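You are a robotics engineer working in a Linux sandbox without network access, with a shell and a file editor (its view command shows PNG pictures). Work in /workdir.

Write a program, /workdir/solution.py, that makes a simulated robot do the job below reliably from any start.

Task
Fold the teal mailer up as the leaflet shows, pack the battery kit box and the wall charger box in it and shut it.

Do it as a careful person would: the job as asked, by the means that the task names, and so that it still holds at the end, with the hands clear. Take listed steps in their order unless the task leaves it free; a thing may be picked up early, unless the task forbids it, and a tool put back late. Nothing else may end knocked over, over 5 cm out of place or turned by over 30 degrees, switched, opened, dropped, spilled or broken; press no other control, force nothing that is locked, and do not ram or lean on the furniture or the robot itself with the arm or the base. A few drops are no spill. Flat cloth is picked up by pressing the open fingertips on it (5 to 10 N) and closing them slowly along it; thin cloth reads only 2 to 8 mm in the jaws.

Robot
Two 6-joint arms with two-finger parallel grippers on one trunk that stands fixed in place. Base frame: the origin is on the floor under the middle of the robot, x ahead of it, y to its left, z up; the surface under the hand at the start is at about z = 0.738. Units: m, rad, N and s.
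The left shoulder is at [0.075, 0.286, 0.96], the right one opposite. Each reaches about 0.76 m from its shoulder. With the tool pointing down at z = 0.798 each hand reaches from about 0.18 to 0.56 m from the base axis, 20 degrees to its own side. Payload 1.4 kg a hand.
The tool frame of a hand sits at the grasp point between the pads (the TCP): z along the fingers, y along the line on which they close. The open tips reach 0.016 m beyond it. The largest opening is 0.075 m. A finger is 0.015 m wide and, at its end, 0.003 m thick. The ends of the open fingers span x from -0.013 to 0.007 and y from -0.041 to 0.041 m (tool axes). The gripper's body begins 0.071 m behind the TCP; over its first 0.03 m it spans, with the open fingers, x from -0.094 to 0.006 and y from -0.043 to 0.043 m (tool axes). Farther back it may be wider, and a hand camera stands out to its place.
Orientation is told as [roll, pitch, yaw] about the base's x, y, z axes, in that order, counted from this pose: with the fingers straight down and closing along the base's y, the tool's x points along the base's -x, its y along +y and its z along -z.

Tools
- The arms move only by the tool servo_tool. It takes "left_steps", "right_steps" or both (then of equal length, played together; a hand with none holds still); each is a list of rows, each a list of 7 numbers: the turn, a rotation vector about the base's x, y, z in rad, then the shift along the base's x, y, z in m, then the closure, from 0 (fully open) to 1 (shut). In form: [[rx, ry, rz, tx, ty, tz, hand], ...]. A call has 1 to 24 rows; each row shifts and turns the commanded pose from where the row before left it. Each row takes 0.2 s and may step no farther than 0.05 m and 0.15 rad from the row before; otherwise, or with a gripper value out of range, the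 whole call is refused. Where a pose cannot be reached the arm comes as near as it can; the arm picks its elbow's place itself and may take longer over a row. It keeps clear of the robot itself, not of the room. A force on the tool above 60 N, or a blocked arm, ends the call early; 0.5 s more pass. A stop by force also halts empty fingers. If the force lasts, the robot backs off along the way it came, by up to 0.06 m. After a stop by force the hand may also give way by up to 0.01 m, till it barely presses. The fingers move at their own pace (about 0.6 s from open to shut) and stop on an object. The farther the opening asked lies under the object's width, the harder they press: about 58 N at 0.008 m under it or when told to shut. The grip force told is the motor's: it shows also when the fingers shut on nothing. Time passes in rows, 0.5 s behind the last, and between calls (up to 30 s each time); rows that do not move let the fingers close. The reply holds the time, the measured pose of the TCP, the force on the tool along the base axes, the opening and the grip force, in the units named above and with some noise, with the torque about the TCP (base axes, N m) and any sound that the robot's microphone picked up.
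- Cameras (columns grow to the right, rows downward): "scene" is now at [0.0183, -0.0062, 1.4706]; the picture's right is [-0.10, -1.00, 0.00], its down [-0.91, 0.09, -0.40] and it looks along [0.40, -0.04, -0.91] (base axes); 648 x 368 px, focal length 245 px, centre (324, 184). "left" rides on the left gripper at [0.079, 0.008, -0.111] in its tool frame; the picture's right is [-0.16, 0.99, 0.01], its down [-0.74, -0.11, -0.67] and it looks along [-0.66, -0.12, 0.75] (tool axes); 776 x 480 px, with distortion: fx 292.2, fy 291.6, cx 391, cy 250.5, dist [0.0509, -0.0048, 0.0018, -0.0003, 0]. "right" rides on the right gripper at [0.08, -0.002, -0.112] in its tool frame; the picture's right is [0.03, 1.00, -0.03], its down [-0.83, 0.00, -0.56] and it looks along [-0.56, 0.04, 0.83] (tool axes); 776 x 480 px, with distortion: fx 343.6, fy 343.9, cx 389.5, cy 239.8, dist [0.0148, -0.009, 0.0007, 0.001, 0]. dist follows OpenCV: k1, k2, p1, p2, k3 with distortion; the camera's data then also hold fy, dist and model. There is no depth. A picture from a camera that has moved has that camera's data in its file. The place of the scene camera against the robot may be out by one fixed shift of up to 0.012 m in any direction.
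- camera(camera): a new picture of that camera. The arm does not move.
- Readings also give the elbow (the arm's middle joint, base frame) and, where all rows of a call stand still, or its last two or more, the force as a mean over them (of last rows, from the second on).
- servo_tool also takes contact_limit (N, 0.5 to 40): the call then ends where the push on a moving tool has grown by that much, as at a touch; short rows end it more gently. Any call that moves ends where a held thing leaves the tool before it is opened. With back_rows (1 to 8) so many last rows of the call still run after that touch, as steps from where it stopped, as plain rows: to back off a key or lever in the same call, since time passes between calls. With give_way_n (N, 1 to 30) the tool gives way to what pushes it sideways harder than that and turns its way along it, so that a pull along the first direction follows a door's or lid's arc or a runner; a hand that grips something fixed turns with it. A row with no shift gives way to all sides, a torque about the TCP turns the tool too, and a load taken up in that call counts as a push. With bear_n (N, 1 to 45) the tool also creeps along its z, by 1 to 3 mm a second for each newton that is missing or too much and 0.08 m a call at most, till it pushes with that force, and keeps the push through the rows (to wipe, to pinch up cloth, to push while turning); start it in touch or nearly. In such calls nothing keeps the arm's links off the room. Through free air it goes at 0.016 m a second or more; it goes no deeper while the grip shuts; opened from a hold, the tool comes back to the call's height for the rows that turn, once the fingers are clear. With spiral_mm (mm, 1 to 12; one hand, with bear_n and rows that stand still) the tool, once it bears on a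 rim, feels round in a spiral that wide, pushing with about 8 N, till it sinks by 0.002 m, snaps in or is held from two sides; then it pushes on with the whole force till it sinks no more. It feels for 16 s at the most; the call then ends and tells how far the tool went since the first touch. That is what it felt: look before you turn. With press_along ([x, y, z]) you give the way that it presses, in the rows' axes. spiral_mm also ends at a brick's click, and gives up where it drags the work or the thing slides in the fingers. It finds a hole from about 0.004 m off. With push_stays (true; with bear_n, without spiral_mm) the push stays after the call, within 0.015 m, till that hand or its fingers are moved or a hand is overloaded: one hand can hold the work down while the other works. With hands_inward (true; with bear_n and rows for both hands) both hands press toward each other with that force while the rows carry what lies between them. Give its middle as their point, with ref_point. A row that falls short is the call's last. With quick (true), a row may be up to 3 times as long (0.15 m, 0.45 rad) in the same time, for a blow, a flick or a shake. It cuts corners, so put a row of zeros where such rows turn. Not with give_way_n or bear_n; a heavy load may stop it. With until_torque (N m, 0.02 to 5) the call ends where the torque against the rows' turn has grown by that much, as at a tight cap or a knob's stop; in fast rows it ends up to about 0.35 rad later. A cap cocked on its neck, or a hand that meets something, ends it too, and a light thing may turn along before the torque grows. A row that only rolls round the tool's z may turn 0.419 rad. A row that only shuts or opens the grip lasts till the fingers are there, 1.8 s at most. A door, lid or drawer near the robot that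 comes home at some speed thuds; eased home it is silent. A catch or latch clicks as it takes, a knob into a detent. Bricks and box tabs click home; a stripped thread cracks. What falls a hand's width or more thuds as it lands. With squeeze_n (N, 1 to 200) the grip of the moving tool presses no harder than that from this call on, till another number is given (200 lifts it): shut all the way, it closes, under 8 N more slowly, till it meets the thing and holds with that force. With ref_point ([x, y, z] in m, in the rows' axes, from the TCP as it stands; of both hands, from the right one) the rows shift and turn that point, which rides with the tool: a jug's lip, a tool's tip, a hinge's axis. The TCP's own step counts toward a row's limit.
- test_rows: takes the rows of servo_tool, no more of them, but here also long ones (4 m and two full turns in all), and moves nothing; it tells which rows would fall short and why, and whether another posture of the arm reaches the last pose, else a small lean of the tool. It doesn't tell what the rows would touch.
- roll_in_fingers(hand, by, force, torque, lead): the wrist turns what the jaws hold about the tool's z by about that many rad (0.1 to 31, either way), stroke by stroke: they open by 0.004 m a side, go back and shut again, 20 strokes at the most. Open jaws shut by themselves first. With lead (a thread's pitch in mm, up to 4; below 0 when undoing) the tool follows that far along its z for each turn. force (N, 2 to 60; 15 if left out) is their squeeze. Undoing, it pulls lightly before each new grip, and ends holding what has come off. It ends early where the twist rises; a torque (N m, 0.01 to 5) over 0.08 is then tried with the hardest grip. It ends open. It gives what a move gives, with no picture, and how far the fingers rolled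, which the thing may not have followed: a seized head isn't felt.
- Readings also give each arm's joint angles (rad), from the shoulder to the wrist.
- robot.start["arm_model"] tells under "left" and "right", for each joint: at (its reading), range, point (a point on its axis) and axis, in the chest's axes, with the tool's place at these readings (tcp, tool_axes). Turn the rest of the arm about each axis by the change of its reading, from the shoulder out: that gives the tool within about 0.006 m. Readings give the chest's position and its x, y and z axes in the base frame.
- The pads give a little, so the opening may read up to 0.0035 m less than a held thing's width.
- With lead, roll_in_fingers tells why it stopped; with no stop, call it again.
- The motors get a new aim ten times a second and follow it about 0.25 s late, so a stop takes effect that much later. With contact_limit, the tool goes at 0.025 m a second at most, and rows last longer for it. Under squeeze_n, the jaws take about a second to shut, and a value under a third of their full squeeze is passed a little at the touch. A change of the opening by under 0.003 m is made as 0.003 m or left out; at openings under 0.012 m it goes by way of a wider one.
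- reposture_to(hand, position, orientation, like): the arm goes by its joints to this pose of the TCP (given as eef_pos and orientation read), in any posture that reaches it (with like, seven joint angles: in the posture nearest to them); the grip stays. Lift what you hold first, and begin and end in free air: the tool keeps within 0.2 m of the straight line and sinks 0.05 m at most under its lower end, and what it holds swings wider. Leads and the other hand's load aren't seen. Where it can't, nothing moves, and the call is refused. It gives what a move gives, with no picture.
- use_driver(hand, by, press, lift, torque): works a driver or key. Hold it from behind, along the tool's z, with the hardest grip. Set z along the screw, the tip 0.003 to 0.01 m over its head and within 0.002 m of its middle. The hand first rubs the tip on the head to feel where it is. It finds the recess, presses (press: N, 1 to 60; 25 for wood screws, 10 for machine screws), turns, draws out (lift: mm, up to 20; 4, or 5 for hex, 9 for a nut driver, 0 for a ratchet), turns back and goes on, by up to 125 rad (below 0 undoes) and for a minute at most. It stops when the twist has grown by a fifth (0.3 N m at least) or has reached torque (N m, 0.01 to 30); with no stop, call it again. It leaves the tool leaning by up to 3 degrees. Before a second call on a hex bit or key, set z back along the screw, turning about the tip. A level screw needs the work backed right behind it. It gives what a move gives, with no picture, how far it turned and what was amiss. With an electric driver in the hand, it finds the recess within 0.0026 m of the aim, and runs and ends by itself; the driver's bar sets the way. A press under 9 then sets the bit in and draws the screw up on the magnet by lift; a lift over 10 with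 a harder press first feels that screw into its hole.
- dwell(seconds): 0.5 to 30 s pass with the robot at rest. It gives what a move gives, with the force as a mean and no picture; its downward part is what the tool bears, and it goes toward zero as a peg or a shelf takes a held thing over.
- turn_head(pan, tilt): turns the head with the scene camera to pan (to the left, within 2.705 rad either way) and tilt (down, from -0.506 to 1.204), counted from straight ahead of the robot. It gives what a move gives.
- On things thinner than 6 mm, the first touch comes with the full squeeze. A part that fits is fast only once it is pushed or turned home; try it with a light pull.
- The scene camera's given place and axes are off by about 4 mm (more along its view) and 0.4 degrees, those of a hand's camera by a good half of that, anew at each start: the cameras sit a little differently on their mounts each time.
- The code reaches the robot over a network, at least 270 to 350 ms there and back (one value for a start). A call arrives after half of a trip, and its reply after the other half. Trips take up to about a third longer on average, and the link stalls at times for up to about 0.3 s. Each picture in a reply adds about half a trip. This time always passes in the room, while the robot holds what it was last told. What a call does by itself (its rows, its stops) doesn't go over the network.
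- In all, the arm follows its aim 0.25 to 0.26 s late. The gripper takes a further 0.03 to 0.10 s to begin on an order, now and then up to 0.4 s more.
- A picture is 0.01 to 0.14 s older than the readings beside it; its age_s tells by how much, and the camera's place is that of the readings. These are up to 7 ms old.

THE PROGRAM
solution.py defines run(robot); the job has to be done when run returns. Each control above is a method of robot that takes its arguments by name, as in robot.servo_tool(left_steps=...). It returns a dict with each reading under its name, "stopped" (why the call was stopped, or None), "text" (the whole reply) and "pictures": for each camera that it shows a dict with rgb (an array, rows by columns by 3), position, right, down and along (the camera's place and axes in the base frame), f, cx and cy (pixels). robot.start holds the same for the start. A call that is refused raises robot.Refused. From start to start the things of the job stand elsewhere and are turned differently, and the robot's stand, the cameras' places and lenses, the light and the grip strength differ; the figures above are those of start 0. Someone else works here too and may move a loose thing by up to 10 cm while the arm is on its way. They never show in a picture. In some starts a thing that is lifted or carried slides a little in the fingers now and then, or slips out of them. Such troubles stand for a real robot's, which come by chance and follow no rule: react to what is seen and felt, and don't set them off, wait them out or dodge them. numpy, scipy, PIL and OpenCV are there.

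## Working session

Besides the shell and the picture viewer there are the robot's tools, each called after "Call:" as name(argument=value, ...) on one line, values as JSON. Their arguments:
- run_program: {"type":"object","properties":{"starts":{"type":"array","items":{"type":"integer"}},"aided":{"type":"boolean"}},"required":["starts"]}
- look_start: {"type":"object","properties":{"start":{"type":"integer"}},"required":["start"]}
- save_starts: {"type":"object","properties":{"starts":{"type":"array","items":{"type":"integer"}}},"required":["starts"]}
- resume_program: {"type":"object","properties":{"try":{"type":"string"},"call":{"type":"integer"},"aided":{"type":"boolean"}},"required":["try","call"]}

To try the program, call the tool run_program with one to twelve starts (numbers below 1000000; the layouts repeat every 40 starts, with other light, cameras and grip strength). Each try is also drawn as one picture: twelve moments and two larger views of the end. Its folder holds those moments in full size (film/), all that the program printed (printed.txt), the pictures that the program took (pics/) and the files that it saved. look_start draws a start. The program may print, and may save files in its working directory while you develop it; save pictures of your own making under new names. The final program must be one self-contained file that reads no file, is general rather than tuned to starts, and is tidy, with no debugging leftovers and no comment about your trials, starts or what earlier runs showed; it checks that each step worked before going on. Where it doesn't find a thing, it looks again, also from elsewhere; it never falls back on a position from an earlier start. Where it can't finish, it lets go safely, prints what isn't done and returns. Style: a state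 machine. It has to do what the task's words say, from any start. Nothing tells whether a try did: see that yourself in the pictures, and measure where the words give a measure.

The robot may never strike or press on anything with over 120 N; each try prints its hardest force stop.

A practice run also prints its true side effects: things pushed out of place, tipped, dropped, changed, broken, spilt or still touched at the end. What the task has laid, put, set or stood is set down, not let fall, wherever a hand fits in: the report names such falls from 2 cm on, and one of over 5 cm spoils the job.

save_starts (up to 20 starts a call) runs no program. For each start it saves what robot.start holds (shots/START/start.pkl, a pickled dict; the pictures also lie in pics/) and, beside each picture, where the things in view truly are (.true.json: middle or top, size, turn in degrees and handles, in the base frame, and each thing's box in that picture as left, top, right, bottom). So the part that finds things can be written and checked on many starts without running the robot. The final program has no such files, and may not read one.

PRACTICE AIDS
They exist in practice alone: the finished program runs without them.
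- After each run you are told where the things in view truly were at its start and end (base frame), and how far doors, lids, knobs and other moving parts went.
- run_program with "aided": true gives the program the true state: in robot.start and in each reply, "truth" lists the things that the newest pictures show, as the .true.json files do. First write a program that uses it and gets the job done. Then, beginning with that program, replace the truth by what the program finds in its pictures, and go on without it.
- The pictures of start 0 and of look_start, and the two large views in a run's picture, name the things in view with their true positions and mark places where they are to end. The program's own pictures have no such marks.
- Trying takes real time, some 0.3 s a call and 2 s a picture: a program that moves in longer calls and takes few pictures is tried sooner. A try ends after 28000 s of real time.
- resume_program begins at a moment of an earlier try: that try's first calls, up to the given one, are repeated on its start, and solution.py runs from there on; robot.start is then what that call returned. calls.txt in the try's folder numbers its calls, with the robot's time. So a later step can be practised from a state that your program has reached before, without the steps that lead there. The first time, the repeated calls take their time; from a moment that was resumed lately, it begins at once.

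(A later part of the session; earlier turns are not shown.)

```bash
cd /workdir && cat src/e_rig.py src/i_room.py
```

```text
# ---------------------------------------------------------------- the robot as a whole

class Trouble(Exception):
    """A step did not work out."""


def attitude(heading, tilt=0.0, roll=0.0):
    """A hand's turn, in degrees: its body lies towards the heading from its tips; tilt swings the tips that way."""
    return rotv(heading * DEG * EZ) @ rotv(roll * DEG * EX) @ rotv(-tilt * DEG * EY) @ TOOL_DOWN


@dataclass
class Stop:
    """A pose of the fingertips on a path, the opening (mm) and push (N) there, and what the mailer does then.

    The fingers may touch and clasp what is named. The push acts at a point told from the fingertips."""
    pose: np.ndarray
    opening: float = 0.0
    force: tuple = (0.0, 0.0, 0.0)
    mailer: Mailer = None
    touch: tuple = ()
    clasp: tuple = ()
    speed: float = 0.08
    pause: int = 0
    exact: bool = False
    then: str = None
    held: bool = True
    trimmed: bool = True
    at: tuple = (0.0, 0.0, 0.0)

    def shifted(self, by, **changes):
        return replace(self, pose=pose(by) @ self.pose, **changes)

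    def rows_from(self, last):
        shift, turn = gap(last.pose, self.pose)
        return 1 + int(max(np.linalg.norm(shift) / (0.2 * self.speed), np.linalg.norm(turn) / min(0.1, 1.5 * self.speed),
                           np.linalg.norm(np.subtract(self.force, last.force)) / min(4, 80 * self.speed),
                           abs(self.opening - last.opening) / 8 * (self.speed < 0.07)))


class Rig:
    """Moves the fingertips to true poses and takes pictures."""

    def __init__(self, robot):
        self.robot = robot
        self.arms = {hand: Arm(robot.start, hand) for hand in HANDS}
        self.scene_fix = np.eye(4)
        self.clicks = 0

    def call(self, name, **arguments):
        try:
            reply = getattr(self.robot, name)(**arguments)
        except self.robot.Refused as refusal:
            raise Trouble(f"a call was refused: {refusal}") from refusal
        for arm in self.arms.values():
            arm.take(reply)
        return self.listen(reply)

    def listen(self, reply):
        self.clicks += sum(line.count("click") for line in reply["text"].split("\n") if line.startswith("heard"))
        return reply

    def look(self, name):
        view = View(name, self.listen(self.robot.camera(camera=name))["pictures"][name])
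        if name == "scene":
            view.pose = view.pose @ self.scene_fix
        else:
            arm = self.arms[name]
            arm.q = arm.solve_read(view.pose @ inv(arm.mount), arm.q)
            view.pose = arm.true_camera(arm.q, arm.way)
            doubt = np.interp(len(arm.sightings), [0, 1, 5, 7], [6, 3.5, 2.5, 1])
            view.cov = np.diag(np.repeat([0.003, 0.012], 3) * doubt) ** 2
        for hand, arm in self.arms.items():
            balls = arm.balls(arm.q, arm.width / MM)
            view.hide(np.vstack([balls[:2 * len(FINGER) + 25], balls[-6:]]) if hand == name else balls)
        return view

    def send(self, aims, **options):
        """Send one call's worth of aims. Gives how many are done, and why the call was cut short if it was."""
        rows, passed, ends = {hand: [] for hand in aims}, {hand: [] for hand in aims}, [0]
        count = len(next(iter(aims.values())))
        for k in range(int(np.ceil(count / np.ceil(count / 22)))):
            gaps = {hand: gap(self.arms[hand].aim, aims[hand][k][0]) for hand in aims}
            pieces = 1 + int(max(max(np.linalg.norm(shift) / 0.048, np.linalg.norm(turn) / 0.145)
                                 for shift, turn in gaps.values()))
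            if k and ends[-1] + pieces > 24:
                break
            ends.append(ends[-1] + pieces)
            for hand, (shift, turn) in gaps.items():
                arm, (aim, opening) = self.arms[hand], aims[hand][k]
                rows[hand] += [np.r_[turn / pieces, shift / pieces, np.clip(1 - opening / WIDE, 0, 1)].tolist()] * pieces
                passed[hand] += [blend(arm.aim, aim, (piece + 1) / pieces) for piece in range(pieces)]
                arm.aim = aim
        reply = self.call("servo_tool", **{hand + "_steps": rows[hand] for hand in aims}, **options)
        why = reply["stopped"] or next((line for line in reply["text"].split("\n") if "out of reach" in line), None)
        if not why:
            return len(ends) - 1, None
        row = re.search(r"row (\d+)", why)
        row = np.clip(int(row[1]) if row else 1, 1, ends[-1])
        for hand, arm in self.arms.items():
            if reply["stopped"] or hand + " hand out of reach" in reply["text"]:
                arm.aim, arm.aim_known = read_pose(reply, hand), False
            elif hand in aims:
                arm.aim, arm.aim_known = passed[hand][row - 1], False
        return int(np.searchsorted(ends, row)) - 1, why

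    def play(self, aims, **options):
        """Go through lists of aims. Card that slips from the fingers, or a row a little short, is no reason to stop."""
        hitches, carrying = 0, any(self.arms[hand].cargo for hand in aims)
        while any(aims.values()):
            done, why = self.send(aims, **options)
            if why:
                hitches += 1
                short = re.search(r"short by ([\d.]+) m", why)
                done += hitches * bool(short)
                if hitches > 8 or not (float(short[1]) < 0.05 if short else "left the tool" in why and not carrying):
                    raise Trouble(why)
            aims = {hand: rest[done:] for hand, rest in aims.items()}

    def fix_aim(self, hand):
        """After a call that was cut short, tell the robot the hand's aim anew."""
        arm = self.arms[hand]
        turn = Rotation.from_matrix(arm.aim[:3, :3] @ TOOL_DOWN).as_euler("xyz")
        if arm.aim_known and np.linalg.norm(gap(arm.tip, arm.goal)[0]) < 0.01:
            return
        with suppress(Trouble):
            self.call("reposture_to", hand=hand, position=arm.aim[:3, 3].tolist(), orientation=turn.tolist(),
                      like=np.insert(arm.aim_q, 2, 0).tolist())
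            arm.aim_known = True

    def move(self, paths, **options):
        """Lead the fingertips along straight lines through stops; the hands pass their k-th stops together."""
        arms = {hand: self.arms[hand] for hand in paths}
        last = {hand: Stop(arm.goal, arm.opening, arm.push) for hand, arm in arms.items()}
        rows, first = {hand: [] for hand in paths}, {hand: arm.opening for hand, arm in arms.items()}
        for stops in zip(*paths.values()):
            stops = dict(zip(paths, stops))
            count = max(stops[hand].rows_from(last[hand]) for hand in paths)
            for hand, arm in arms.items():
                a, b = last[hand], stops[hand]
                arm.push_at = b.at
                for u in np.arange(1, count + 1) / count:
                    arm.push = (1 - u) * np.asarray(a.force) + u * np.asarray(b.force)
                    arm.opening = b.opening + (1 - u) * (a.opening - b.opening)
                    arm.trim *= 1 if b.trimmed else 0.75
                    rows[hand].append(arm.row_to(arm.solve(blend(a.pose, b.pose, u), arm.goal_q)[0]))
                rows[hand] += [arm.row_to(arm.goal_q)] * max(stop.pause for stop in stops.values())
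            last = stops
        if any(opening != first[hand] for hand in paths for _, opening in rows[hand]):
            # The fingers answer about a row sooner than the arm.
            for hand in paths:
                aims, openings = zip(*rows[hand])
                rows[hand] = list(zip(aims + aims[-1:], (first[hand],) + openings))
        self.play(rows, **options)

    def settle(self, hands, within=0.0012, tries=3):
        """Trim the aims until the fingertips rest where they should."""
        for _ in range(tries):
            rows = {}
            for hand in hands:
                arm = self.arms[hand]
                if np.linalg.norm(gap(arm.tip, arm.goal)[0]) > within:
                    goal = arm.goal_q
                    short = goal - arm.q
                    arm.trim += 0.8 * short * (short * arm.way > 0)
                    arm.trim += 0.5 * short * (short * arm.way <= 0)
                    arm.goal_q = goal - short * (np.abs(short) > 0.002)
                    rows[hand] = [arm.row_to(goal)]
            if not rows:
                return
            self.play(rows)

    def arrive(self, hand):
        self.settle([hand], tries=1)
        shift = gap(self.arms[hand].tip, self.arms[hand].goal)[0]
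        if np.linalg.norm(shift) > 0.009 and self.arms[hand].force @ unit(shift) < -4:
            raise Trouble("something is in the way of the fingers")
        self.settle([hand], tries=2)

    def steady(self, hand, stop):
        self.settle([hand], 0.002)

    def skim(self, hand, stop):
        """Ease the fingertips off the table if they have met it sooner than reckoned."""
        arm = self.arms[hand]
        rise = gap(arm.goal, arm.tip)[0][2]
        if rise > 0.0035:
            arm.trim += arm.solve(pose(rise * EZ) @ arm.goal, arm.goal_q)[0] - arm.goal_q

    def check_hold(self, hand, stop, within=0.022):
        if np.linalg.norm(gap(self.arms[hand].tip, stop.pose)[0]) > within:
            raise Trouble("the finger has slipped off the card")

    def check_pinch(self, hand, stop):
        if self.arms[hand].width < 0.0008:
            raise Trouble("the fingers have missed the card")

    def press_on(self, hand, within=0.0012, tries=5):
        """Push harder until the fingertips have got as far as they should against what resists them."""
        arm = self.arms[hand]
        way = unit(arm.push)
        for _ in range(tries):
            short = gap(arm.tip, arm.goal)[0] @ way
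            if short < within:
                return
            stiffness = 1 / (way @ arm.compliance() @ way)
            self.move({hand: [Stop(arm.goal, arm.opening, arm.push + min(3.0, 0.3 + stiffness * short) * way)]})

    def press_lightly(self, hand, stop):
        """Push only a little harder where the finger may slip off the card's edge."""
        self.press_on(hand, tries=2)

    def slide(self, paths):
        """Drag what the hands hold along these stops, and pull harder at the end until it has come all the way."""
        arms = {hand: self.arms[hand] for hand in paths}
        offsets = {hand: gap(arm.tip, arm.goal)[0] for hand, arm in arms.items()}
        self.move(paths)
        for _ in range(4):
            shorts = {hand: (gap(arm.tip, arm.goal)[0] - offsets[hand]) * [1, 1, 0] for hand, arm in arms.items()}
            if max(map(np.linalg.norm, shorts.values())) < 0.004:
                return
            self.move({hand: [Stop(arm.goal, arm.opening, arm.push + np.clip(200 * shorts[hand], -1.5, 1.5), pause=1)]
                       for hand, arm in arms.items()})

    def ratchet(self, hand, stop):
        """Squeeze again and again until the doubled wall is as thin as it should be."""
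        self.check_hold(hand, stop, 0.035)
        arm, stop = self.arms[hand], replace(stop, speed=0.08)
        for _ in range(8):
            if arm.width > 0.0105:
                self.move({hand: [replace(stop, opening=arm.width / MM + 7, pause=1), stop]})
        if arm.width < 0.005:
            raise Trouble("the side wall has slipped from the fingers")

    def press_home(self, hand, stop):
        """Until both tabs click: squeeze the wall's foot over its slots, hold it there lightly while pressing harder, and let go."""
        arm, across, push = self.arms[hand], stop.pose[:3, 1], np.linalg.norm(stop.force)
        most = min(62, push * 0.275 / np.abs(arm.lead(arm.goal_q, stop.force, stop.at)).max())
        for force in (46, 49, 51, 52):
            if self.clicks >= 2:
                return
            push = min(push + np.clip(force - np.linalg.norm(arm.force), -4, 8), most)
            eased = replace(stop, pose=arm.goal, pause=0)
            self.move({hand: [eased, replace(eased, opening=0, pause=1)]})
            shift, turn = gap(stop.pose, arm.tip)
            square = pose(stop.pose[:3, 3] + across * (shift @ across), rotv(turn - across * (turn @ across)) @ stop.pose[:3, :3])
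            pressed = replace(stop, pose=square, force=push * unit(stop.force))
            self.move({hand: [replace(pressed, opening=0, pause=12)]}, squeeze_n=2)
            self.move({hand: [pressed]})
            self.play({hand: [(arm.aim, arm.opening)]}, squeeze_n=200)

    def relax(self, holder=None):
        """Let the arms rest where they are and open the fingers; only a hand that holds the mailer down goes on doing so."""
        for hand, arm in self.arms.items():
            arm.push, arm.trim, arm.goal_q = -10.0 * (hand == holder) * EZ, np.zeros(6), arm.q
            if not arm.cargo and arm.width > 0.001 and hand != holder:
                arm.opening = np.clip(arm.width / MM + 12, 44, WIDE)
        self.play({hand: [arm.row_to(arm.q)] * 3 for hand, arm in self.arms.items()}, squeeze_n=200)

    def open_to(self, hand, opening, rows=1, **options):
        if opening != self.arms[hand].opening:
            self.arms[hand].opening = opening
            self.play({hand: [(self.arms[hand].aim, opening)] * rows}, **options)

    def clasp(self, hand, width):
        """Close on a light box, each time with a run-up and a little further, until a gentle grip lasts through a short lift.

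        The fingers are never told to go far beyond where they have got to, which would dent the box."""
        arm, down = self.arms[hand], self.arms[hand].goal
        opening, touches = width + 4.5, 0
        while opening > width - 8 and touches < 9:
            self.open_to(hand, opening + 4.8)
            self.settle([hand], 0.006, 1)
            self.open_to(hand, opening, 3, squeeze_n=2)
            touches += arm.grip > 0.8
            enough = 2.2 if touches < 5 else 1.0
            if arm.grip > enough:
                self.move({hand: [Stop(pose(0.012 * EZ) @ down, opening, pause=1)]})
                if arm.grip > 0.8 * enough:
                    return
                self.move({hand: [Stop(down, opening, speed=0.03)]})
            opening = arm.width / MM - 0.7 if arm.grip > 0.8 else opening - (0.4 if touches else 0.7)
        self.open_to(hand, WIDE)
        raise Trouble("the fingers have missed a box")

    def swing(self, routes):
        """Go by the joints through these lists of joint angles, all hands in the same time."""
        ways, lengths = {}, {}
        for hand, route in routes.items():
            arm = self.arms[hand]
            knots = [arm.goal_q, *route]
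            ways[hand] = np.vstack([knots[0]] + [np.linspace(a, b, 9)[1:] for a, b in zip(knots, knots[1:])])
            poses = [arm.chain(q)[0] for q in ways[hand]]
            lengths[hand] = np.cumsum([0] + [max(np.linalg.norm(shift) / 0.04, np.linalg.norm(turn) / 0.13, 1e-6)
                                             for shift, turn in map(gap, poses, poses[1:])])
        sizes = np.r_[0.3, np.ones(int(max(length[-1] for length in lengths.values()))), 0.5, 0.2, 0.06]
        rows = {}
        for hand, length in lengths.items():
            arm, rows[hand] = self.arms[hand], []
            for u in np.cumsum(sizes) / sizes.sum() * length[-1]:
                arm.trim *= 0.7
                rows[hand].append(arm.row_to(np.array([np.interp(u, length, joint) for joint in ways[hand].T])))
        self.play(rows)
        for hand in routes:
            self.arms[hand].learn_lag()


# ---------------------------------------------------------------- where things should lie

WORK_PLACE = np.array([0.425, 0.07, 0.0])
FLAT_PLACE = np.array([0.402, 0.11, 4 * DEG])
WORK_LEEWAY = np.array([0.012, 0.07, 5 * DEG])


def laid_out(points, spots):
    """The points, given in a thing's own frame, for each of its spots (x, y, heading)."""
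    x, y, heading = np.asarray(spots).T[..., None]
    u, v, z = np.asarray(points).T
    return np.stack(np.broadcast_arrays(x + u * np.cos(heading) - v * np.sin(heading),
                                        y + u * np.sin(heading) + v * np.cos(heading), z), -1)


def spot_of(thing):
    return np.r_[thing.place[:2, 3], thing.heading]


def all_spots(xs, ys, headings):
    return np.stack(np.meshgrid(xs, ys, np.multiply(headings, DEG)), -1).reshape(-1, 3)


def outline_points(m):
    panel, point = (column[(EDGES[3] > 0) & EDGES[4]][::3] for column in EDGES[:2])
    return np.einsum("nij,nj->ni", m.stack[panel, :3, :3], point) + m.stack[panel, :3, 3]


def awkwardness(m, table, spots):
    """How badly the mailer would lie at each spot for the next folds."""
    def lack(points, wanted):
        return np.maximum(wanted - table.gaps(laid_out(points, spots)).min(1), 0)

    cost = (((spots - (FLAT_PLACE if m.flat else WORK_PLACE)) / WORK_LEEWAY) ** 2).sum(1)
    if m.flat:
        # The front edge needs room for the hand and gives no hold where it is flush with the table's rim.
        # Nothing may swing up under the robot's deck.
        edge = laid_out([(-0.135, 0.05, 0), (-0.135, -0.05, 0)], spots)
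        rim = sample(table.rim, on_grid(edge))
        room = np.minimum(edge[..., 0].max(1) - 0.212, np.maximum(rim - 0.032, np.minimum(-rim, -0.005)).min(1))
        room = np.minimum(room, laid_out(outline_points(Mailer(np.eye(4))), spots)[..., 0].min(1) - DECK[1, 0] - 0.008)
        cost = np.sqrt(cost) + (np.maximum(-room, 0) / 0.004) ** 2 + (np.maximum(np.abs(spots[:, 1]) - 0.22, 0) / 0.02) ** 2
    elif all(map(m.latched, HANDS)):
        # Either hand has to reach all of the inside.
        cost += (np.maximum(np.abs(spots[:, 1]) - 0.075, 0) / 0.012) ** 2
    else:
        beside = [(u, side * v, table.z + z) for side in (1, -1) for u in (-0.02, 0.05) for v, z in ((0.28, 0), (0.33, 0.005))]
        cost += np.minimum(lack(beside, 0) / 0.005, 2) ** 2
    corners = laid_out([(u, v, 0) for u, v in ((-0.05, 0.1), (-0.05, -0.1), (0, 0.15), (0, -0.15))], spots)
    overhang = np.maximum(-sample(table.rim, on_grid(corners)).min(1), 0)
    across = laid_out([(0, v, 0) for v in np.arange(-0.25, 0.25, 0.01)], spots)
    uneven = sample(table.plain, on_grid(across)).min(1) < 0.005
    snags = sum(weight * np.exp(-(((spots - snag) / [0.025, 0.04, 0.15]) ** 2).sum(1)) for snag, weight in table.snags[m.flat].items())
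    return cost + (lack(outline_points(m.at(0, 0, 0)), table.margin) / 0.004) ** 2 + (overhang / 0.005) ** 2 + uneven + snags


def best_spot(m, table):
    spots = all_spots(np.arange(0.305, 0.45, 0.01), np.arange(-0.2, 0.3, 0.015), range(-48, 49, 4))
    return spots[awkwardness(m, table, spots).argmin()]


def sliding_way(m, table, goal):
    """Poses of the mailer from here to the goal, drawn back towards the robot where it would meet something."""
    start, points = spot_of(m), outline_points(m.at(0, 0, 0))
    way = [m]
    for spot in np.linspace(start, goal, 3 + int(np.linalg.norm((goal - start) * [1, 1, 0.25]) / 0.05))[1:-1]:
        nearer = spot - np.outer(np.arange(0, 0.06, 0.005), EX)
        room = np.minimum(table.gaps(laid_out(points, nearer)).min(1), table.margin)
        way.append(m.at(*nearer[(room + 0.2 * nearer[:, 0]).argmax()]))
    return way + [m.at(*goal)]


def working_zone(m, table, spot):
    """For each cell, how far it lies outside the room that the mailer and the hands will need."""
    way = sliding_way(m, table, spot)
    raised = way[-1].bent({wall: max(m.angles[wall], 42) for wall in ("front", "back")})
    way += sliding_way(raised, table, best_spot(raised, table))
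    beside = [way[-1].point("base", x, side * y) for x, y in ((-170, 200), (-70, 390), (100, 390), (300, 260)) for side in (1, -1)]
    return distance_to(np.any([hull(beside)] + [hull(outline_points(now)) for now in way], 0)) - 0.01


def footprint(carton, margin=0.0):
    return [(x * carton.size[0], y * (carton.size[1] + 2 * margin), 0) for x in (-0.5, 0, 0.5) for y in (-0.5, 0, 0.5)]


def taken(mailer, cartons):
    """For each cell, how far it lies from the mailer and the boxes."""
    return distance_to(np.any([hull(apply(mailer.frames[name], PANELS[name].corners)) for name in NAMES]
                              + [hull(apply(carton.place, footprint(carton))) for carton in cartons], 0))


def crowding(carton, spots, distance, margin=0.0):
    """How far a box at each spot would reach into what a map of distances stands for."""
    return np.maximum(-sample(distance, on_grid(laid_out(footprint(carton, margin), spots))).min(1), 0)


def stretch(hand, spots):
    """How far a box at each spot lies beyond where the hand grips it with ease."""
    x, y = (spots[:, :2] - SHOULDER[hand]).T
    return np.hypot(x, y) - 0.46 - 0.1 * np.cos(spots[:, 2] - np.arctan2(y, x)) ** 2


def parking_spots(carton, hand, table, zone, others):
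    """Places for a box outside the working zone, the best first."""
    spots = all_spots(np.arange(0.22, 0.62, 0.02), SIDE[hand] * np.arange(-0.1, 0.7, 0.02), range(-90, 91, 30))
    x, y = (spots[:, :2] - SHOULDER[hand]).T
    room = np.minimum(table.plain - 0.003, others - 0.02)
    cost = (crowding(carton, spots, zone) / 0.01 + crowding(carton, spots, room, 0.015) / 0.002
            + np.maximum(stretch(hand, spots), 0) / 0.01 + np.abs(np.hypot(x, y) - 0.36) / 0.1
            + np.linalg.norm(spots[:, :2] - WORK_PLACE[:2], axis=1) / 0.15 + np.maximum(0.3 - spots[:, 0], 0) / 0.04)
    chosen = []
    for _ in range(25):
        chosen.append(spots[cost.argmin()])
        cost[np.abs((spots - chosen[-1]) * [1, 1, 0.1]).max(1) < 0.045] = np.inf
    return [flat_pose(x, y, table.z, heading) for x, y, heading in chosen]


def far_side(carton, hand):
    """The one of a box's four sides that faces away from the arm, in its own axes."""
    return max((EX, -EX, EY, -EY), key=lambda side: (carton.place[:2, :3] @ side) @ unit(carton.place[:2, 3] - SHOULDER[hand])
               + 0.25 * abs(side[1]))


def nearer_spot(carton, hand, table, others):
    """A place that a box can be drawn to by its far side, and where it can be gripped."""
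    moves = all_spots(np.arange(-0.2, 0.05, 0.01), np.arange(-0.2, 0.21, 0.01), range(-45, 46, 15))
    length, start, room = np.hypot(*moves.T[:2]), spot_of(carton), np.minimum(table.plain, others - 0.008)
    askew = 1 + dot(laid_out([far_side(carton, hand)], np.outer(start[2] + moves[:, 2] / 2, EZ))[:, 0, :2], unit(moves[:, :2]))
    cost = (np.maximum(stretch(hand, start + moves), 0) / 0.01 + length / 0.1 + np.abs(moves[:, 2]) * 0.3 / (length + 0.01)
            + sum(crowding(carton, start + u * moves, room) for u in (0.2, 0.4, 0.6, 0.8, 1)) / 0.008 + 10 * (length < 0.03)
            + (askew / 0.08) ** 2)
    x, y, heading = start + moves[cost.argmin()]
    return flat_pose(x, y, table.z, heading)
```

```bash
cd /workdir && sed -n 315,405p src/m_job.py; cat src/g_plan.py
```

```text
        holder, = self.plan(*({hand: partial(hold_base, self.mailer)} for hand in HANDS))
        self.hold(holder)
        self.let_go(holder)
        self.observe(self.mailer.lying())

    def slide_mailer(self, spot):
        m = self.mailer.lying()
        move = spot - spot_of(m)
        way = sliding_way(m, self.table, spot_of(m) + move / max(1, abs(move[2]) / (50 * DEG)))
        if m.angles["lid"] > 25 and self.filled:
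            holds = [dict.fromkeys(HANDS, hold_rim)]
        elif any(map(m.latched, HANDS)):
            holds = [{hand: hold_wall} for hand in filter(m.latched, HANDS)]
        elif m.angles["front"] > 25:
            holds = [{hand: hold_front} for hand in HANDS]
            way = [now.lying(self.mailer.tilt) for now in way]
        else:
            holds = [dict.fromkeys(HANDS, partial(hold_corner, diagonal)) for diagonal in (1, -1)]
        paths = self.begin(*({hand: partial(drag, hold, way) for hand, hold in choice.items()} for choice in holds))
        self.passed += way
        self.rig.move(parts(paths, 1, 2))
        self.rig.settle([path.hand for path in paths], 0.002, 2)
        self.rig.move(parts(paths, 2, 4))
        self.rig.slide(parts(paths, 4, -4))
        self.rig.move(parts(paths, -4, None))
        self.observe(way[-1])

    def reach_carton(self, hand, name, motion):
        """Bring the hand over a box and look at it from there; gives the path for where the box truly lies."""
        for _ in range(3):
            guess = self.things[name]
            path, = self.plan({hand: partial(motion, guess)}, tries=1)
            self.approach([path])
            found, misfit = fit_carton(self.rig.look(hand), guess, self.mailer)
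            if misfit > 0.55:
                break
            self.things[name] = found = found.facing(guess.heading)
            if np.linalg.norm((spot_of(found) - spot_of(guess))[:2]) < 0.012 and np.cos(found.heading - guess.heading) > 0.98:
                return self.plan({hand: partial(motion, found)}, tries=1)[0]
        raise Moved(f"the {name} has been moved")

    def fits(self, hand, carton, goal, packing):
        return self.planner.fit({hand: partial(shift_carton, self.mailer, goal, packing, carton)})[1] < 0.006

    def grips(self, hand, carton, packing=False):
        """The box, turned each way that the hand can take it."""
        away = unit(carton.place[:2, 3] - SHOULDER[hand])
        return [end for end in map(carton.facing, (carton.heading, carton.heading + np.pi))
                if end.place[:2, 0] @ away > -0.3 and self.fits(hand, end, end.place, packing)]

    def beside(self, carton):
        return taken(self.mailer, [other for other in self.cartons if other is not carton])

    def carry(self, name, goals_for):
        """Carry a box to the first that suits of a hand's goals; a box that can't be gripped is drawn nearer instead."""
        carton, gripped = self.things[name], False
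        distance = {hand: np.linalg.norm(carton.place[:2, 3] - SHOULDER[hand]) for hand in HANDS}
        for hand in sorted(HANDS, key=lambda hand: distance[hand] + 0.1 * SIDE[hand]):
            if stretch(hand, spot_of(carton)[None])[0] > 0.11:
                continue
            self.travel({OTHER[hand]: self.arms[OTHER[hand]].rest})
            ends = self.grips(hand, carton)
            gripped |= bool(ends)
            for goal in goals_for(hand) if ends else ():
                packing = self.mailer.contains(goal[:3, 3])
                for end in ends:
                    if self.fits(hand, end, goal, packing):
                        self.handling, self.things[name] = name, end
                        self.move_carton(hand, name, partial(shift_carton, self.mailer, goal, packing))
                        return self.seek(name)
        hand = min(HANDS, key=distance.get)
        if gripped and distance[hand] < 0.45:
            raise Cramped(f"the {name} can't be carried to its place")
        self.travel({OTHER[hand]: self.arms[OTHER[hand]].rest})
        motion, goal = draw_carton, nearer_spot(carton, hand, self.table, self.beside(carton))
        if carton.place[0, 3] < 0.26:
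            motion, goal = nudge_carton, pose((0.28 - carton.place[0, 3]) * EX) @ carton.place
        self.handling = name
        self.follow(self.reach_carton(hand, name, partial(motion, self.mailer, goal)))
        self.things[name] = replace(carton, place=goal)
        return self.seek(name)

    def move_carton(self, hand, name, motion):
        rig, arm = self.rig, self.arms[hand]
        path = self.reach_carton(hand, name, motion)
        over, _, around, above, there = path.stops
        self.follow(path, last=3)
        carton = self.things[name]
        rig.clasp(hand, carton.size[1] / MM)
        arm.cargo = replace(self.things.pop(name), place=inv(around.pose) @ carton.place)
        try:


# ---------------------------------------------------------------- keeping clear

FROM_TIP = np.hypot(*fingers(0)[:, [0, 2]].T)
COARSE = np.r_[0:len(FROM_TIP):3, -60:0]


class Picks:
    """Hands out a motion's free figures: each its usual value, moved within its range by the next deviation."""

    def __init__(self, deviations=()):
        self.deviations = deviations
        self.values = []

    def __call__(self, usual, spread):
        k = len(self.values)
        self.values.append(usual + spread * np.tanh(self.deviations[k] if k < len(self.deviations) else 0))
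        return self.values[-1]


@dataclass
class Path:
    hand: str
    stops: list
    joints: list
    bodies: list
    lacks: np.ndarray


class Planner:
    """Fits motions to the arms' reach and to the room that there is, and finds the ways between them."""

    def __init__(self, arms):
        self.arms = arms
        self.table = 0.74
        self.things = {}
        self.random = np.random.default_rng(0)

    def bodies(self, hand, q=None, opening=None, push=(0, 0, 0), at=(0, 0, 0)):
        """An arm where it truly is, and where the robot's own check for collisions has it."""
        arm = self.arms[hand]
        if q is None:
            q, opening, push = arm.goal_q, arm.opening, arm.push
        return arm.balls(q, opening), arm.balls(q, opening, push, at)

    @staticmethod
    def lack_between(one, other):
        between = min(ball_gap(a[COARSE], b[COARSE]) for a, b in zip(one, other))
        return np.interp(between, [-0.1, 0.02, 0.036, 0.136], [0.244, 0.004, 0, -0.2])

    def lacks(self, bodies, mailer, touch=(), clasp=()):
        """How much room is lacking towards the mailer, the table, the robot's deck and the other things."""
        balls = bodies[0]
        depth = np.r_[FROM_TIP, np.full(len(balls) - len(FROM_TIP), 0.1)]
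        free = 0.004 + 0.08 * np.minimum(depth, 0.1)
        near = np.minimum(free, 0.3 * (depth - 0.04))
        wanted = np.array([near - (name in clasp) if name in touch else free for name in NAMES + ["table"]])
        lack = wanted - np.vstack([mailer.gaps(balls), balls[:, 2] - balls[:, 3] - self.table])
        return np.array([lack[:-1].max(), lack[-1].max(), 2 * max(0.012 - deck_gap(balls), 0.024 - deck_gap(bodies[1])),
                         max((-thing.gap(balls + np.outer(free, [0, 0, 0, 1]))
                              for name, thing in self.things.items() if name not in touch), default=-1)])

    def trace(self, hand, motion, deviations=(), old=None, only=None):
        """The path for these deviations; with an old path, only some of its stops are worked out anew."""
        arm, picks = self.arms[hand], Picks(deviations)
        stops = motion(picks, hand)
        found = list(zip(old.joints, old.bodies, old.lacks)) if old else [None] * len(stops)
        for k in only if old else range(len(stops)):
            stop = stops[k]
            q, beyond = arm.reach(stop.pose)
            bodies = self.bodies(hand, q, stop.opening, stop.force, stop.at)
            strain = 0.15 * (np.abs(arm.lead(q, stop.force, stop.at)).max() - 0.23)
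            found[k] = q, bodies, np.r_[max(beyond, strain), self.lacks(bodies, stop.mailer, stop.touch, stop.clasp)]
        joints, bodies, lacks = zip(*found)
        return Path(hand, stops, joints, bodies, np.array(lacks))

    def lacks_of(self, paths, only=None):
        """All lacks of the paths, the last being those of the still hand at each stop of the moving one."""
        work, holder = paths[0], paths[-1]
        still = holder.bodies[-1] if paths[1:] else self.bodies(OTHER[work.hand])
        paired = paths[1:] and len(work.stops) == len(holder.stops)
        between = np.full(len(work.stops), -1.0)
        for k in range(sum(stop.held for stop in work.stops)) if only is None else only:
            stop = work.stops[k]
            between[k] = self.lack_between(work.bodies[k], holder.bodies[k] if paired else still) + 0.0005 * np.hypot(*stop.force[:2])
            if paths[1:] and not paired:
                between[k] = max(between[k], self.lacks(still, stop.mailer, holder.stops[-1].touch)[0])
        return np.concatenate([path.lacks.ravel() for path in paths] + [between])

    def fit(self, motions, scatter=0.0, rounds=8):
        """Paths for a motion of one hand or of each; the first moves while the second stays at its end.

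        Gives the paths, the largest lack of room or reach in m, and a cost."""
        def traced(x):
            paths = [self.trace(*motion, x[owner == k]) for k, motion in enumerate(motions.items())]
            return paths, self.lacks_of(paths)

        def misfit(x, lacks):
            return np.r_[np.maximum(lacks, 0) / 0.0015, x]

        counts = []
        for hand, motion in motions.items():
            motion(picks := Picks(), hand)
            counts.append(len(picks.values))
        owner = np.repeat(range(len(counts)), counts)
        x = self.random.normal(0, scatter, len(owner))
        paths, lacks = traced(x)
        for _ in range(rounds):
            if lacks.max() < 0.001:
                break
            now, slopes = misfit(x, lacks), []
            pairs = np.flatnonzero(lacks[-len(paths[0].stops):] > -0.001)
            for k, step in zip(owner, 0.05 * np.eye(len(x))):
                path, near = paths[k], list(paths)
                only = {*np.flatnonzero(path.lacks.max(1) > -0.001), *np.minimum(pairs, len(path.stops) - 1), len(path.stops) - 1}
                near[k] = self.trace(path.hand, motions[path.hand], (x + step)[owner == k], path, only)
                slopes.append((misfit(x + step, self.lacks_of(near, pairs)) - now) / 0.05)
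            slopes = np.array(slopes)
            for damping in (0.3, 4, 40, 400, 4000):
                step = np.clip(np.linalg.solve(slopes @ slopes.T + damping * np.eye(len(x)), -slopes @ now), -0.7, 0.7)
                tried = traced(x + step)
                if np.linalg.norm(misfit(x + step, tried[1])) < 0.99 * np.linalg.norm(now):
                    x, (paths, lacks) = x + step, tried
                    break
            else:
                break
        return paths, lacks.max(), np.linalg.norm(misfit(x, lacks))

    def route(self, hand, goal, opening, mailer):
        """Joint angles to pass through on the way to the goal, or None."""
        arm, other = self.arms[hand], self.bodies(OTHER[hand])

        def bodies(q):
            balls, aimed = self.bodies(hand, q, opening)
            if arm.cargo:
                balls = np.vstack([carry(arm.true_tcp(q, arm.way) @ TIP, arm.cargo.balls()), balls])
            return balls, aimed

        def lack(bodies):
            around = self.things.get("surroundings")
            return max(self.lacks(bodies, mailer).max(), self.lack_between(bodies, other),
                       -around.gap(bodies[0], 0.07) if around else -1)

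        def span(a, b):
            return np.linalg.norm((a - b) * [0.45, 0.45, 0.4, 0.25, 0.2, 0.1])

        def clear(a, b):
            steps, centres = np.linspace(a, b, 2 + int(span(a, b) / 0.012)), {}
            for k in sorted(range(len(steps)), key=lambda k: -k % 4):
                there = bodies(steps[k])
                if lack(there) > max(-0.012, *(slack - 0.15 * span(steps[k], end) for end, slack in ends)):
                    return False
                centres[k] = there[0][sure, :3]
            return not any(mailer.pierced(centres[k - 1], centres[k]) for k in range(1, len(steps)))

        nodes = [arm.goal_q, goal]
        ends = [(q, max(lack(bodies(q)), 0) + 0.003) for q in nodes]
        sure = np.all([mailer.gaps(bodies(q)[0]).min(0) > 0 for q in nodes], 0)
        if self.lack_between(self.bodies(hand, goal, opening), other) > 0.018:
            return None
        for q in nodes[:2]:
            tips = arm.true_tcp(q, arm.way) @ TIP
            for up, back, out in ((0.05, 0, 0), (0, 0.05, 0), (0.1, 0.02, 0), (0.02, 0.1, 0), (0.06, 0.03, 0.1),
                                  (0.17, 0.03, 0), (0.12, 0.03, 0.2)):
                nodes.append(arm.solve(pose([0, SIDE[hand] * out, up]) @ tips @ pose([0, 0, -back]), q, margin=0.15)[0])
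        nodes.append(arm.rest)
        nodes += [np.clip(nodes[k % len(nodes)] + self.random.normal(0, 0.25, 6), arm.low + 0.15, arm.high - 0.15)
                  for k in range(34)]
        queue, reached = [(0, 0, [0])], set()
        while queue:
            _, length, way = heapq.heappop(queue)
            if way[-1] in reached or (way[1:] and not clear(nodes[way[-2]], nodes[way[-1]])):
                continue
            if way[-1] == 1:
                return [nodes[k] for k in way[1:]]
            reached.add(way[-1])
            for k in set(range(len(nodes))) - reached:
                further = length + span(nodes[way[-1]], nodes[k]) + 0.01
                heapq.heappush(queue, (further + 1.3 * span(nodes[k], goal), further, way + [k]))
        return None
```

```bash
cd /workdir && sed -n 1,300p src/h_folds.py
```

```text
# ---------------------------------------------------------------- motions of one hand
# Each is told for the right hand, in the mailer's axes, in mm, degrees and N, and is mirrored for the left.

SPRING_BACK = (10, 55, 95, 138, 180), (0, 20, 46, 75, 105)
SPRUNG_SIDE = 50, 40, 67
MISSED_TUCK = {"lid": 76, "flap": 42}


def kept(angle):
    """The angle that a fresh crease springs back to."""
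    return np.interp(angle, *SPRING_BACK)


def bend_for(angle):
    return np.interp(angle, *SPRING_BACK[::-1])


def tips_at(m, hand, point, heading, tilt, roll, offset=0.0):
    mirror = -SIDE[hand]
    return pose(point, m.level @ attitude(mirror * heading, tilt, mirror * roll)) @ pose([0, mirror * offset * MM, 0])


def against(m, panel, face, tips, opening=0.0, also=(), finger=0):
    """The pose shifted along a panel's normal until the fingers just touch its inner (1) or outer (-1) face."""
    balls = fingers(opening)
    balls = carry(tips, balls[balls[:, 1] * finger >= 0])
    beyond, height = (a[[NAMES.index(name) for name in (panel, *also)]] for a in m.locate(balls[:, :3]))
    depth = (balls[:, 3] + HALF_CARD - face * height - 3 * beyond).max()
    return pose(m.vector(panel, 0, 0, face * depth)) @ tips


def astride(m, hand, first, second, tilt, **changes):
    """A stop with each fingertip on the outside of a panel; first and second give the panel and the spot on it."""
    a, b = (m.point(panel, x, SIDE[hand] * y, -1.5) for panel, x, y in (first, second))
    x, y, z = m.level.T @ (a - b) * [1, -SIDE[hand], 1] / MM
    opening = np.sqrt(x * x + y * y + z * z)
    tips = tips_at(m, hand, (a + b) / 2, np.arctan2(-x, y) / DEG, tilt, np.arcsin(z / opening) / DEG)
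    for panel, finger in ((first[0], -SIDE[hand]), (second[0], SIDE[hand])) * 2:
        tips = against(m, panel, -1, tips, opening, finger=finger)
    return replace(Stop(tips, opening, mailer=m, touch=(first[0], second[0]), speed=0.05), **changes)


def look_at(m, target, distance, heading, pick, hand):
    """Point the hand's camera at a point, so that it shows beyond the fingertips. The heading is the robot's."""
    turn = attitude(-SIDE[hand] * pick(heading, 30), pick(20, 15))
    eye = target - pick(distance, 80) * MM * (turn @ rotv(-pick(20, 5) * DEG * EY) @ EZ)
    return [Stop(pose(eye, turn) @ pose([-0.08, 0, 0.127]), mailer=m)]


def watch(m, pick, hand):
    return look_at(m, m.point("base", 30, 0, 40), 400, 80, pick, hand)


SURVEY = ((0.39, 0.06, 0.19, 40, 0), (0.32, 0.21, 0.10, 55, 15), (0.51, 0.21, 0.11, 100, -10), (0.49, 0.06, 0.13, 10, 20),
          (0.41, -0.04, 0.10, 95, -20), (0.32, -0.01, 0.10, 45, 0), (0.38, 0.10, 0.09, -20, 0), (0.38, 0.35, 0.15, 80, 0))


def survey(m, x, y, z, heading, roll, pick, hand):
    """One of the poses, spread over the working space, from which the hand's camera sees much of the flat blank."""
    aside = SIDE[hand] * np.clip(m.place[1, 3], -0.15, 0.15) + y
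    point = x, SIDE[hand] * pick(max(aside, 0.05 + aside / 2), 0.04), m.place[2, 3] + z
    return [Stop(pose(point, attitude(-SIDE[hand] * pick(heading, 20), pick(8, 35), -SIDE[hand] * pick(roll, 15))), mailer=m)]


def hold_down(m, hand, panel, x, y, turn, opening=0.0, force=18.0):
    """Press a panel onto the table; a base that is tipped up is led down."""
    def stop(now):
        tips = tips_at(m, hand, now.point(panel, x, SIDE[hand] * y), *turn)
        return Stop(against(now, panel, 1, tips, opening), opening, mailer=now, touch=(panel, "table"), speed=0.05)

    tilts = [m.tilt] if panel == "back" else np.linspace(0, m.tilt, int(1.8 + m.tilt / 15))[::-1]
    down = [stop(m.lying(tilt)) for tilt in tilts]
    return [down[0].shifted(0.035 * EZ), *down, replace(down[-1], force=-force * EZ)]


def hold_back(m, pick, hand, aside=(60, 40)):
    return hold_down(m.tipped(m.angles["back"]), hand, "back", pick(106, 8), pick(*aside),
                     (pick(90, 40), pick(-15, 35), pick(5, 25)), force=28)


def hold_back_middle(m, pick, hand):
    return hold_back(m, pick, hand, (35, 55))


def hold_base(m, pick, hand):
    return hold_down(m, hand, "base", pick(5, 20), pick(0, 60), (pick(60, 60), pick(25, 20), pick(-20, 25)))


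def hold_inside(m, pick, hand):
    return hold_down(m, hand, "base", pick(-12, 25), pick(35, 30), (pick(45, 60), pick(26, 20), pick(12, 30)))


def hold_side(m, pick, hand):
    return hold_down(m, hand, hand + " inner", pick(0, 15), pick(200, 10), (pick(85, 30), pick(35, 12), 0), WIDE, 31)


def hold_corner(diagonal, m, pick, hand):
    """Set the fingertips on the table in the corner between an ear and a side wall; two opposite corners cage the blank."""
    heading, tilt = pick(30, 110), pick(5, 22)

    def stop(room, height=0.0, **changes):
        point = m.point("base", diagonal * SIDE[hand] * (67 + room), SIDE[hand] * (166 + room), height - 1.5 + 0.1 * abs(tilt))
        return Stop(tips_at(m, hand, point, heading, tilt, 0), mailer=m, touch=(*side_parts(hand), "table"), speed=0.05, **changes)

    return [stop(15, 40), stop(15, 12, exact=True), stop(15, force=-2 * EZ), stop(5, force=-2.5 * EZ)]


def hold_front(m, pick, hand):
    """Pinch the front wall from above. As the pads set it more upright, the base slides back under them."""
    y, tilt, upright = SIDE[hand] * pick(45, 20), pick(15, 30), pick(max(m.angles["front"], 62), 24)

    def stop(angle, x, opening, **changes):
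        now = m.bent({"front": angle})
        now = Mailer(pose((m.point("front", -128, y) - now.point("front", x, y)) * [1, 1, 0]) @ m.place, now.angles)
        tips = tips_at(m, hand, now.point("front", x, y), 90, tilt, upright + m.tilt - 90) @ pose(0.009 * EZ)
        return Stop(tips, opening, mailer=now, touch=("front",), speed=0.06, **changes)

    around, height = stop(m.angles["front"], -128, 50), 69 * np.sin(m.angles["front"] * DEG) + 5
    return [*(around.shifted(-back * around.pose[:3, 2]) for back in (0.055, 0.028, 0)),
            stop(upright, max(-128, -66.4 - height / np.sin(upright * DEG)), 0, pause=2)]


def drag(hold, way, pick, hand):
    """Slide the mailer through a list of its poses."""
    *down, held = hold(way[0], pick, hand)
    held.force = np.multiply(held.force, not held.clasp)
    moves = [now.place @ inv(way[0].place) for now in way]
    spots = [apply(move, held.pose[:3, 3]) for move in moves]
    pulls = [held.force - 0.6 * held.force[2] * unit(b - a) for a, b in zip(spots, spots[1:])]

    def moved(stop, move, **changes):
        return replace(stop, pose=move @ stop.pose, mailer=Mailer(move @ stop.mailer.place, stop.mailer.angles), pause=0, **changes)

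    return [*down, held, *(moved(held, move, force=pull) for move, pull in zip(moves[1:], pulls)),
            *(moved(stop, moves[-1]) for stop in (held, *down[::-1]))]


def lift_edge(bend, panel, edge, hinge, heading, finger, resistance, hard, goal, pick, hand):
    """Press one pad against the edge of a lying panel and lift it by friction, so that its crease keeps an angle.

    Only the very end of the pad gets hold, and only if it stands nearly upright and its lower corner leads."""
    m, tilt = bend(0), pick(11, 12)
    axle = m.point("base", *hinge, -1)
    span = m.point(panel, *edge, -1) - axle
    radius, out = np.linalg.norm(span), unit(span)

    def stop(angle, inward=0.0, upward=0.0, opening=59.0, speed=0.05, **changes):
        ray, lift = (np.cos(a * DEG) * out + np.sin(a * DEG) * EZ for a in (angle, angle + 90))
        tips = tips_at(m, hand, axle + radius * ray + 0.1 * tilt * MM * EZ, heading, tilt, 5 * finger, 29.5 * finger)
        return Stop(tips, opening, upward * lift - inward * ray, bend(angle), (panel, "front", "base", "table"),
                    speed=speed, **changes)

    down, rest = stop(0, opening=WIDE), kept(goal - 4)
    return [down.shifted(0.03 * EZ), down.shifted(0.01 * EZ, exact=True), down.shifted(0.001 * EZ), stop(0, 0, -2),
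            stop(0, hard, -3, pause=1), stop(0.2 / radius, hard, 1, speed=0.02),
            stop(0.7 / radius, hard, 0.6 * resistance, speed=0.03, then="check_hold"),
            *(stop(angle, hard, resistance) for angle in np.linspace(1.3 / radius, goal, 3)),
            stop((goal + rest) / 2, 0.4 * hard, 0.4 * resistance), stop(rest), stop(rest).shifted(0.012 * out),
            stop(rest).shifted(0.02 * out + 0.03 * EZ)]


def lift_ear(m, pick, hand):
    """Leave a front ear slightly bent, so that the pad gets a deeper hold at its root."""
    ear, x, side = hand + " front ear", pick(-94, 12), SIDE[hand]
    return lift_edge(lambda a: m.bent({ear: a}), ear, (x, side * 166.4), (x, side * 105), -14, 1, 1, 6, 55, pick, hand)


def lift_front(m, pick, hand):
    y = SIDE[hand] * pick(40, 45)
    return lift_edge(m.tipped, "front", (-135.5, y), (66.4, y), pick(109, 7), -1, 2, 7, 35, pick, hand)


def lift_corner(m, pick, hand):
    """Lift the front wall by the root of a bent ear."""
    y = SIDE[hand] * 118
    return lift_edge(m.tipped, hand + " front ear", (-132, y), (66.4, y), pick(109, 7), -1, 2, 7, 35, pick, hand)


def raise_front(m, pick, hand):
    """Swing the base up about the back wall's crease; then pinch the front wall and keep it upright while the base comes down."""
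    y, swing, tilt, rolls = SIDE[hand] * pick(55, 28), pick(74, 8), pick(15, 25), (pick(-20, 16), pick(-15, 25))
    start = m.angles["back"]

    def stop(now, lean, opening=0.0, aside=0.0, **changes):
        tips = tips_at(m, hand, now.point("front", -135.5, y), 90, tilt, lean, aside) @ pose(0.016 * EZ)
        tips[2, 3] = max(tips[2, 3], m.hinge[2] + 0.005)
        return Stop(tips, opening, mailer=now, touch=("front", "table"), speed=0.06, **changes)

    def pushed(angle, lift=0.0):
        now = m.tipped(angle).bent({"front": m.angles["front"] + 3.5 * lift})
        force = now.vector("base", lift / np.tan((angle + 15) * DEG), 0, lift)
        return stop(now, np.interp(angle, [25, 70], rolls), 46, -24, force=force)

    def pinched(back, front, tipped=None, **changes):
        now = m.bent({"back": back, "front": front}).lying(back if tipped is None else tipped)
        return stop(now, now.tilt + front - 90, held=tipped is None, **changes)

    before, back = pushed(start).shifted(-0.012 * m.level[:, 0]), kept(swing)
    sprung = stop(m.bent({"back": back, "front": kept(95)}).lying(), -12, 44, held=False)
    return [before.shifted(0.035 * EZ), replace(before, then="steady"), pushed(start),
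            *(pushed(angle, np.interp(angle, [start, bend_for(start)], [0.7, 1.9])) for angle in np.linspace(start + 4, swing, 6)),
            pushed(64, 1.4), pinched(62, 5, pause=2, then="check_pinch"), pinched(50, 35), pinched(back + 5, 55),
            pinched(back, 75, 17), pinched(back, 95, 0, force=-2 * EZ), sprung, sprung.shifted(0.07 * EZ)]


def push_over(m, crease, panel, knots, goal, moment, hand, leave, flex={}, rest=None, firm=180):
    """Lead a panel round a crease to the goal with shut fingers, and let it spring back.

    Each knot gives an angle, the spot on the panel and the hand's turn there. The hand comes and goes by the
    shift leave, in the panel's axes. Other creases flex meanwhile by the angles given. From the angle firm on,
    the push is fitted to the card's stiffness at each stop."""
    start = m.angles[crease]
    rest = rest or max(start, kept(goal))
    angles, *columns = np.array(knots, float).T

    def stop(angle, load=0.0):
        now = m.bent({crease: angle} | {name: m.angles[name] + by(angle) * load for name, by in flex.items()})
        x, y, *turn = (np.interp(angle, angles, column) for column in columns)
        y *= SIDE[hand]
        tips = against(now, panel, -1, tips_at(m, hand, now.point(panel, x, y), *turn),
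                       also=[name for name in flex if PANELS[name].parent == panel])
        lever = (np.r_[x, y, 0] * MM - PANELS[crease].crease) @ PANELS[crease].out
        return Stop(tips, 0, now.vector(panel, 0, 0, load * moment / lever), now, (panel, *flex),
                    exact=angle == goal or (load == 1 and angle > firm))

    def off(at):
        near = at.shifted(at.mailer.vector(panel, 0, 0, -0.008))
        return [near, near.shifted(at.mailer.vector(panel, leave[0], SIDE[hand] * leave[1], -leave[2]) * MM, touch=())]

    there = [stop(angle, np.interp(angle, [start, bend_for(start) + 1, bend_for(start) + 12], [0, 0.4, 1]))
             for angle in (*np.linspace(start, goal - 8, 4 + int((goal - start) / 30)), goal)]
    back = [stop(angle) for angle in np.linspace(goal, rest - 8, 4)[1:]]
    away = off(back[-1])
    away[-1].mailer = m.bent({crease: rest})
    return off(there[0])[::-1] + there + back + away


def crease_front(m, pick, hand, goal=150):
    y, heading, tilt = pick(-85, 10), pick(90, 30), pick(38, 18)
    knots = (45, -120, y, heading, tilt, pick(-23, 20)), (150, -114, y, heading, tilt, pick(-20, 15))
    return push_over(m, "front", "front", knots, goal, 0.28, hand, (-35, 0, 0), firm=95)


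def stand_front(m, pick, hand):
    spot = -118, pick(-20, 30), pick(90, 30), pick(20, 20), pick(-22, 20)
    return push_over(m, "front", "front", [(0, *spot)], 95, 0.08, hand, (-35, 0, 0), rest=87)


def raise_back(m, pick, hand):
    knots = ((20, pick(203, 20), pick(134, 5), pick(3, 30), pick(22, 25), pick(62, 12)),
             (80, pick(182, 10), pick(116, 12), pick(10, 30), pick(8, 25), pick(68, 15)))
    return push_over(m, "back", hand + " wing", knots, 100, 0.35, hand, (0, 60, 0),
                     {"lid": lambda a: 6, hand + " wing": lambda a: 6})


def crease_back(m, pick, hand, goal=150):
    """Push on the wing at first, where there is room, and in the end on the wall itself, so that the lid stays straight."""
    first = pick(186, 6), pick(120, 6)
    knots = ((44, *first, pick(12, 30), pick(18, 25), pick(66, 12)), (85, *first, pick(18, 30), pick(12, 25), pick(62, 20)),
             (128, pick(132, 2), pick(82, 4), pick(15, 40), pick(0, 25), pick(40, 25)))
    return push_over(m, "back", "lid", knots, goal, 0.36, hand, (0, 60, np.clip(m.angles["back"] - 38, 0, 20)),
                     {"lid": lambda a: 4, hand + " wing": lambda a: 2, hand + " back ear": lambda a: 0})


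def stand_back(m, pick, hand):
    spot = pick(195, 25), pick(125, 12), pick(12, 30), pick(10, 25), pick(62, 20)
    return push_over(m, "back", hand + " wing", [(0, *spot)], 93, 0.1, hand, (0, 60, 18),
                     {"lid": lambda a: 2, hand + " wing": lambda a: 2}, 87)


def twist_front_ear(m, pick, hand, goal=158):
    """Take the ear from above and turn it in; the hand keeps the limp wall in place."""
    ear, tilt, first = hand + " front ear", pick(0, 15), max(m.angles[hand + " front ear"], pick(15, 15))

    def stop(angle, opening, wall=84.0, facing=None, **changes):
        now = m.bent({ear: angle, "front": wall})
        turn = rotv((wall - 90) * DEG * EY) @ attitude(SIDE[hand] * (90 - (facing or angle)), tilt)
        tips = pose(now.point(ear, -111, SIDE[hand] * 146), m.level @ turn)
        return Stop(tips, opening, mailer=now, touch=(ear, "front"), **changes)

    around, sprung = stop(m.angles[ear], 40, m.angles["front"], first), stop(92, 36)
    return [around.shifted(0.035 * EZ, exact=True), around, replace(around, opening=0, pause=2),
            *(stop(angle, 0) for angle in np.linspace(first, goal, 7)[:-1]), stop(goal, 0, pause=4),
            stop(125, 0), stop(92, 0), sprung, sprung.shifted(0.035 * EZ, mailer=m.bent({ear: kept(goal)}))]


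def crease_back_ear(m, pick, hand, goal=155):
    """The hand keeps outside the wing until it is in front of it. The limp wall is first drawn upright and then pushed back.

    The push begins low on the ear, or else the wall comes so far that the ear's corner jams on the side wall."""
    turns = (0, 86, -2, 8, 62), (45, 88, -15, 17, 62), (70, 98, -15, 38, 45), (92, 109, -15, 47, 17), (150, 109, 52, 27, -42)
    knots = [(angle, x, 152, pick(heading, 25), pick(tilt, 10), pick(roll, 12)) for angle, x, heading, tilt, roll in turns]
    return push_over(m, hand + " back ear", hand + " back ear", knots, goal, 0.04, hand, (pick(15, 20), 28, 0),
                     {"back": lambda a: np.interp(a, [60, 90, 150], [88, 82, 68]) - m.angles["back"]})


def lift_side(m, pick, hand):
    outer, top, inner = side_parts(hand)[:3]
```

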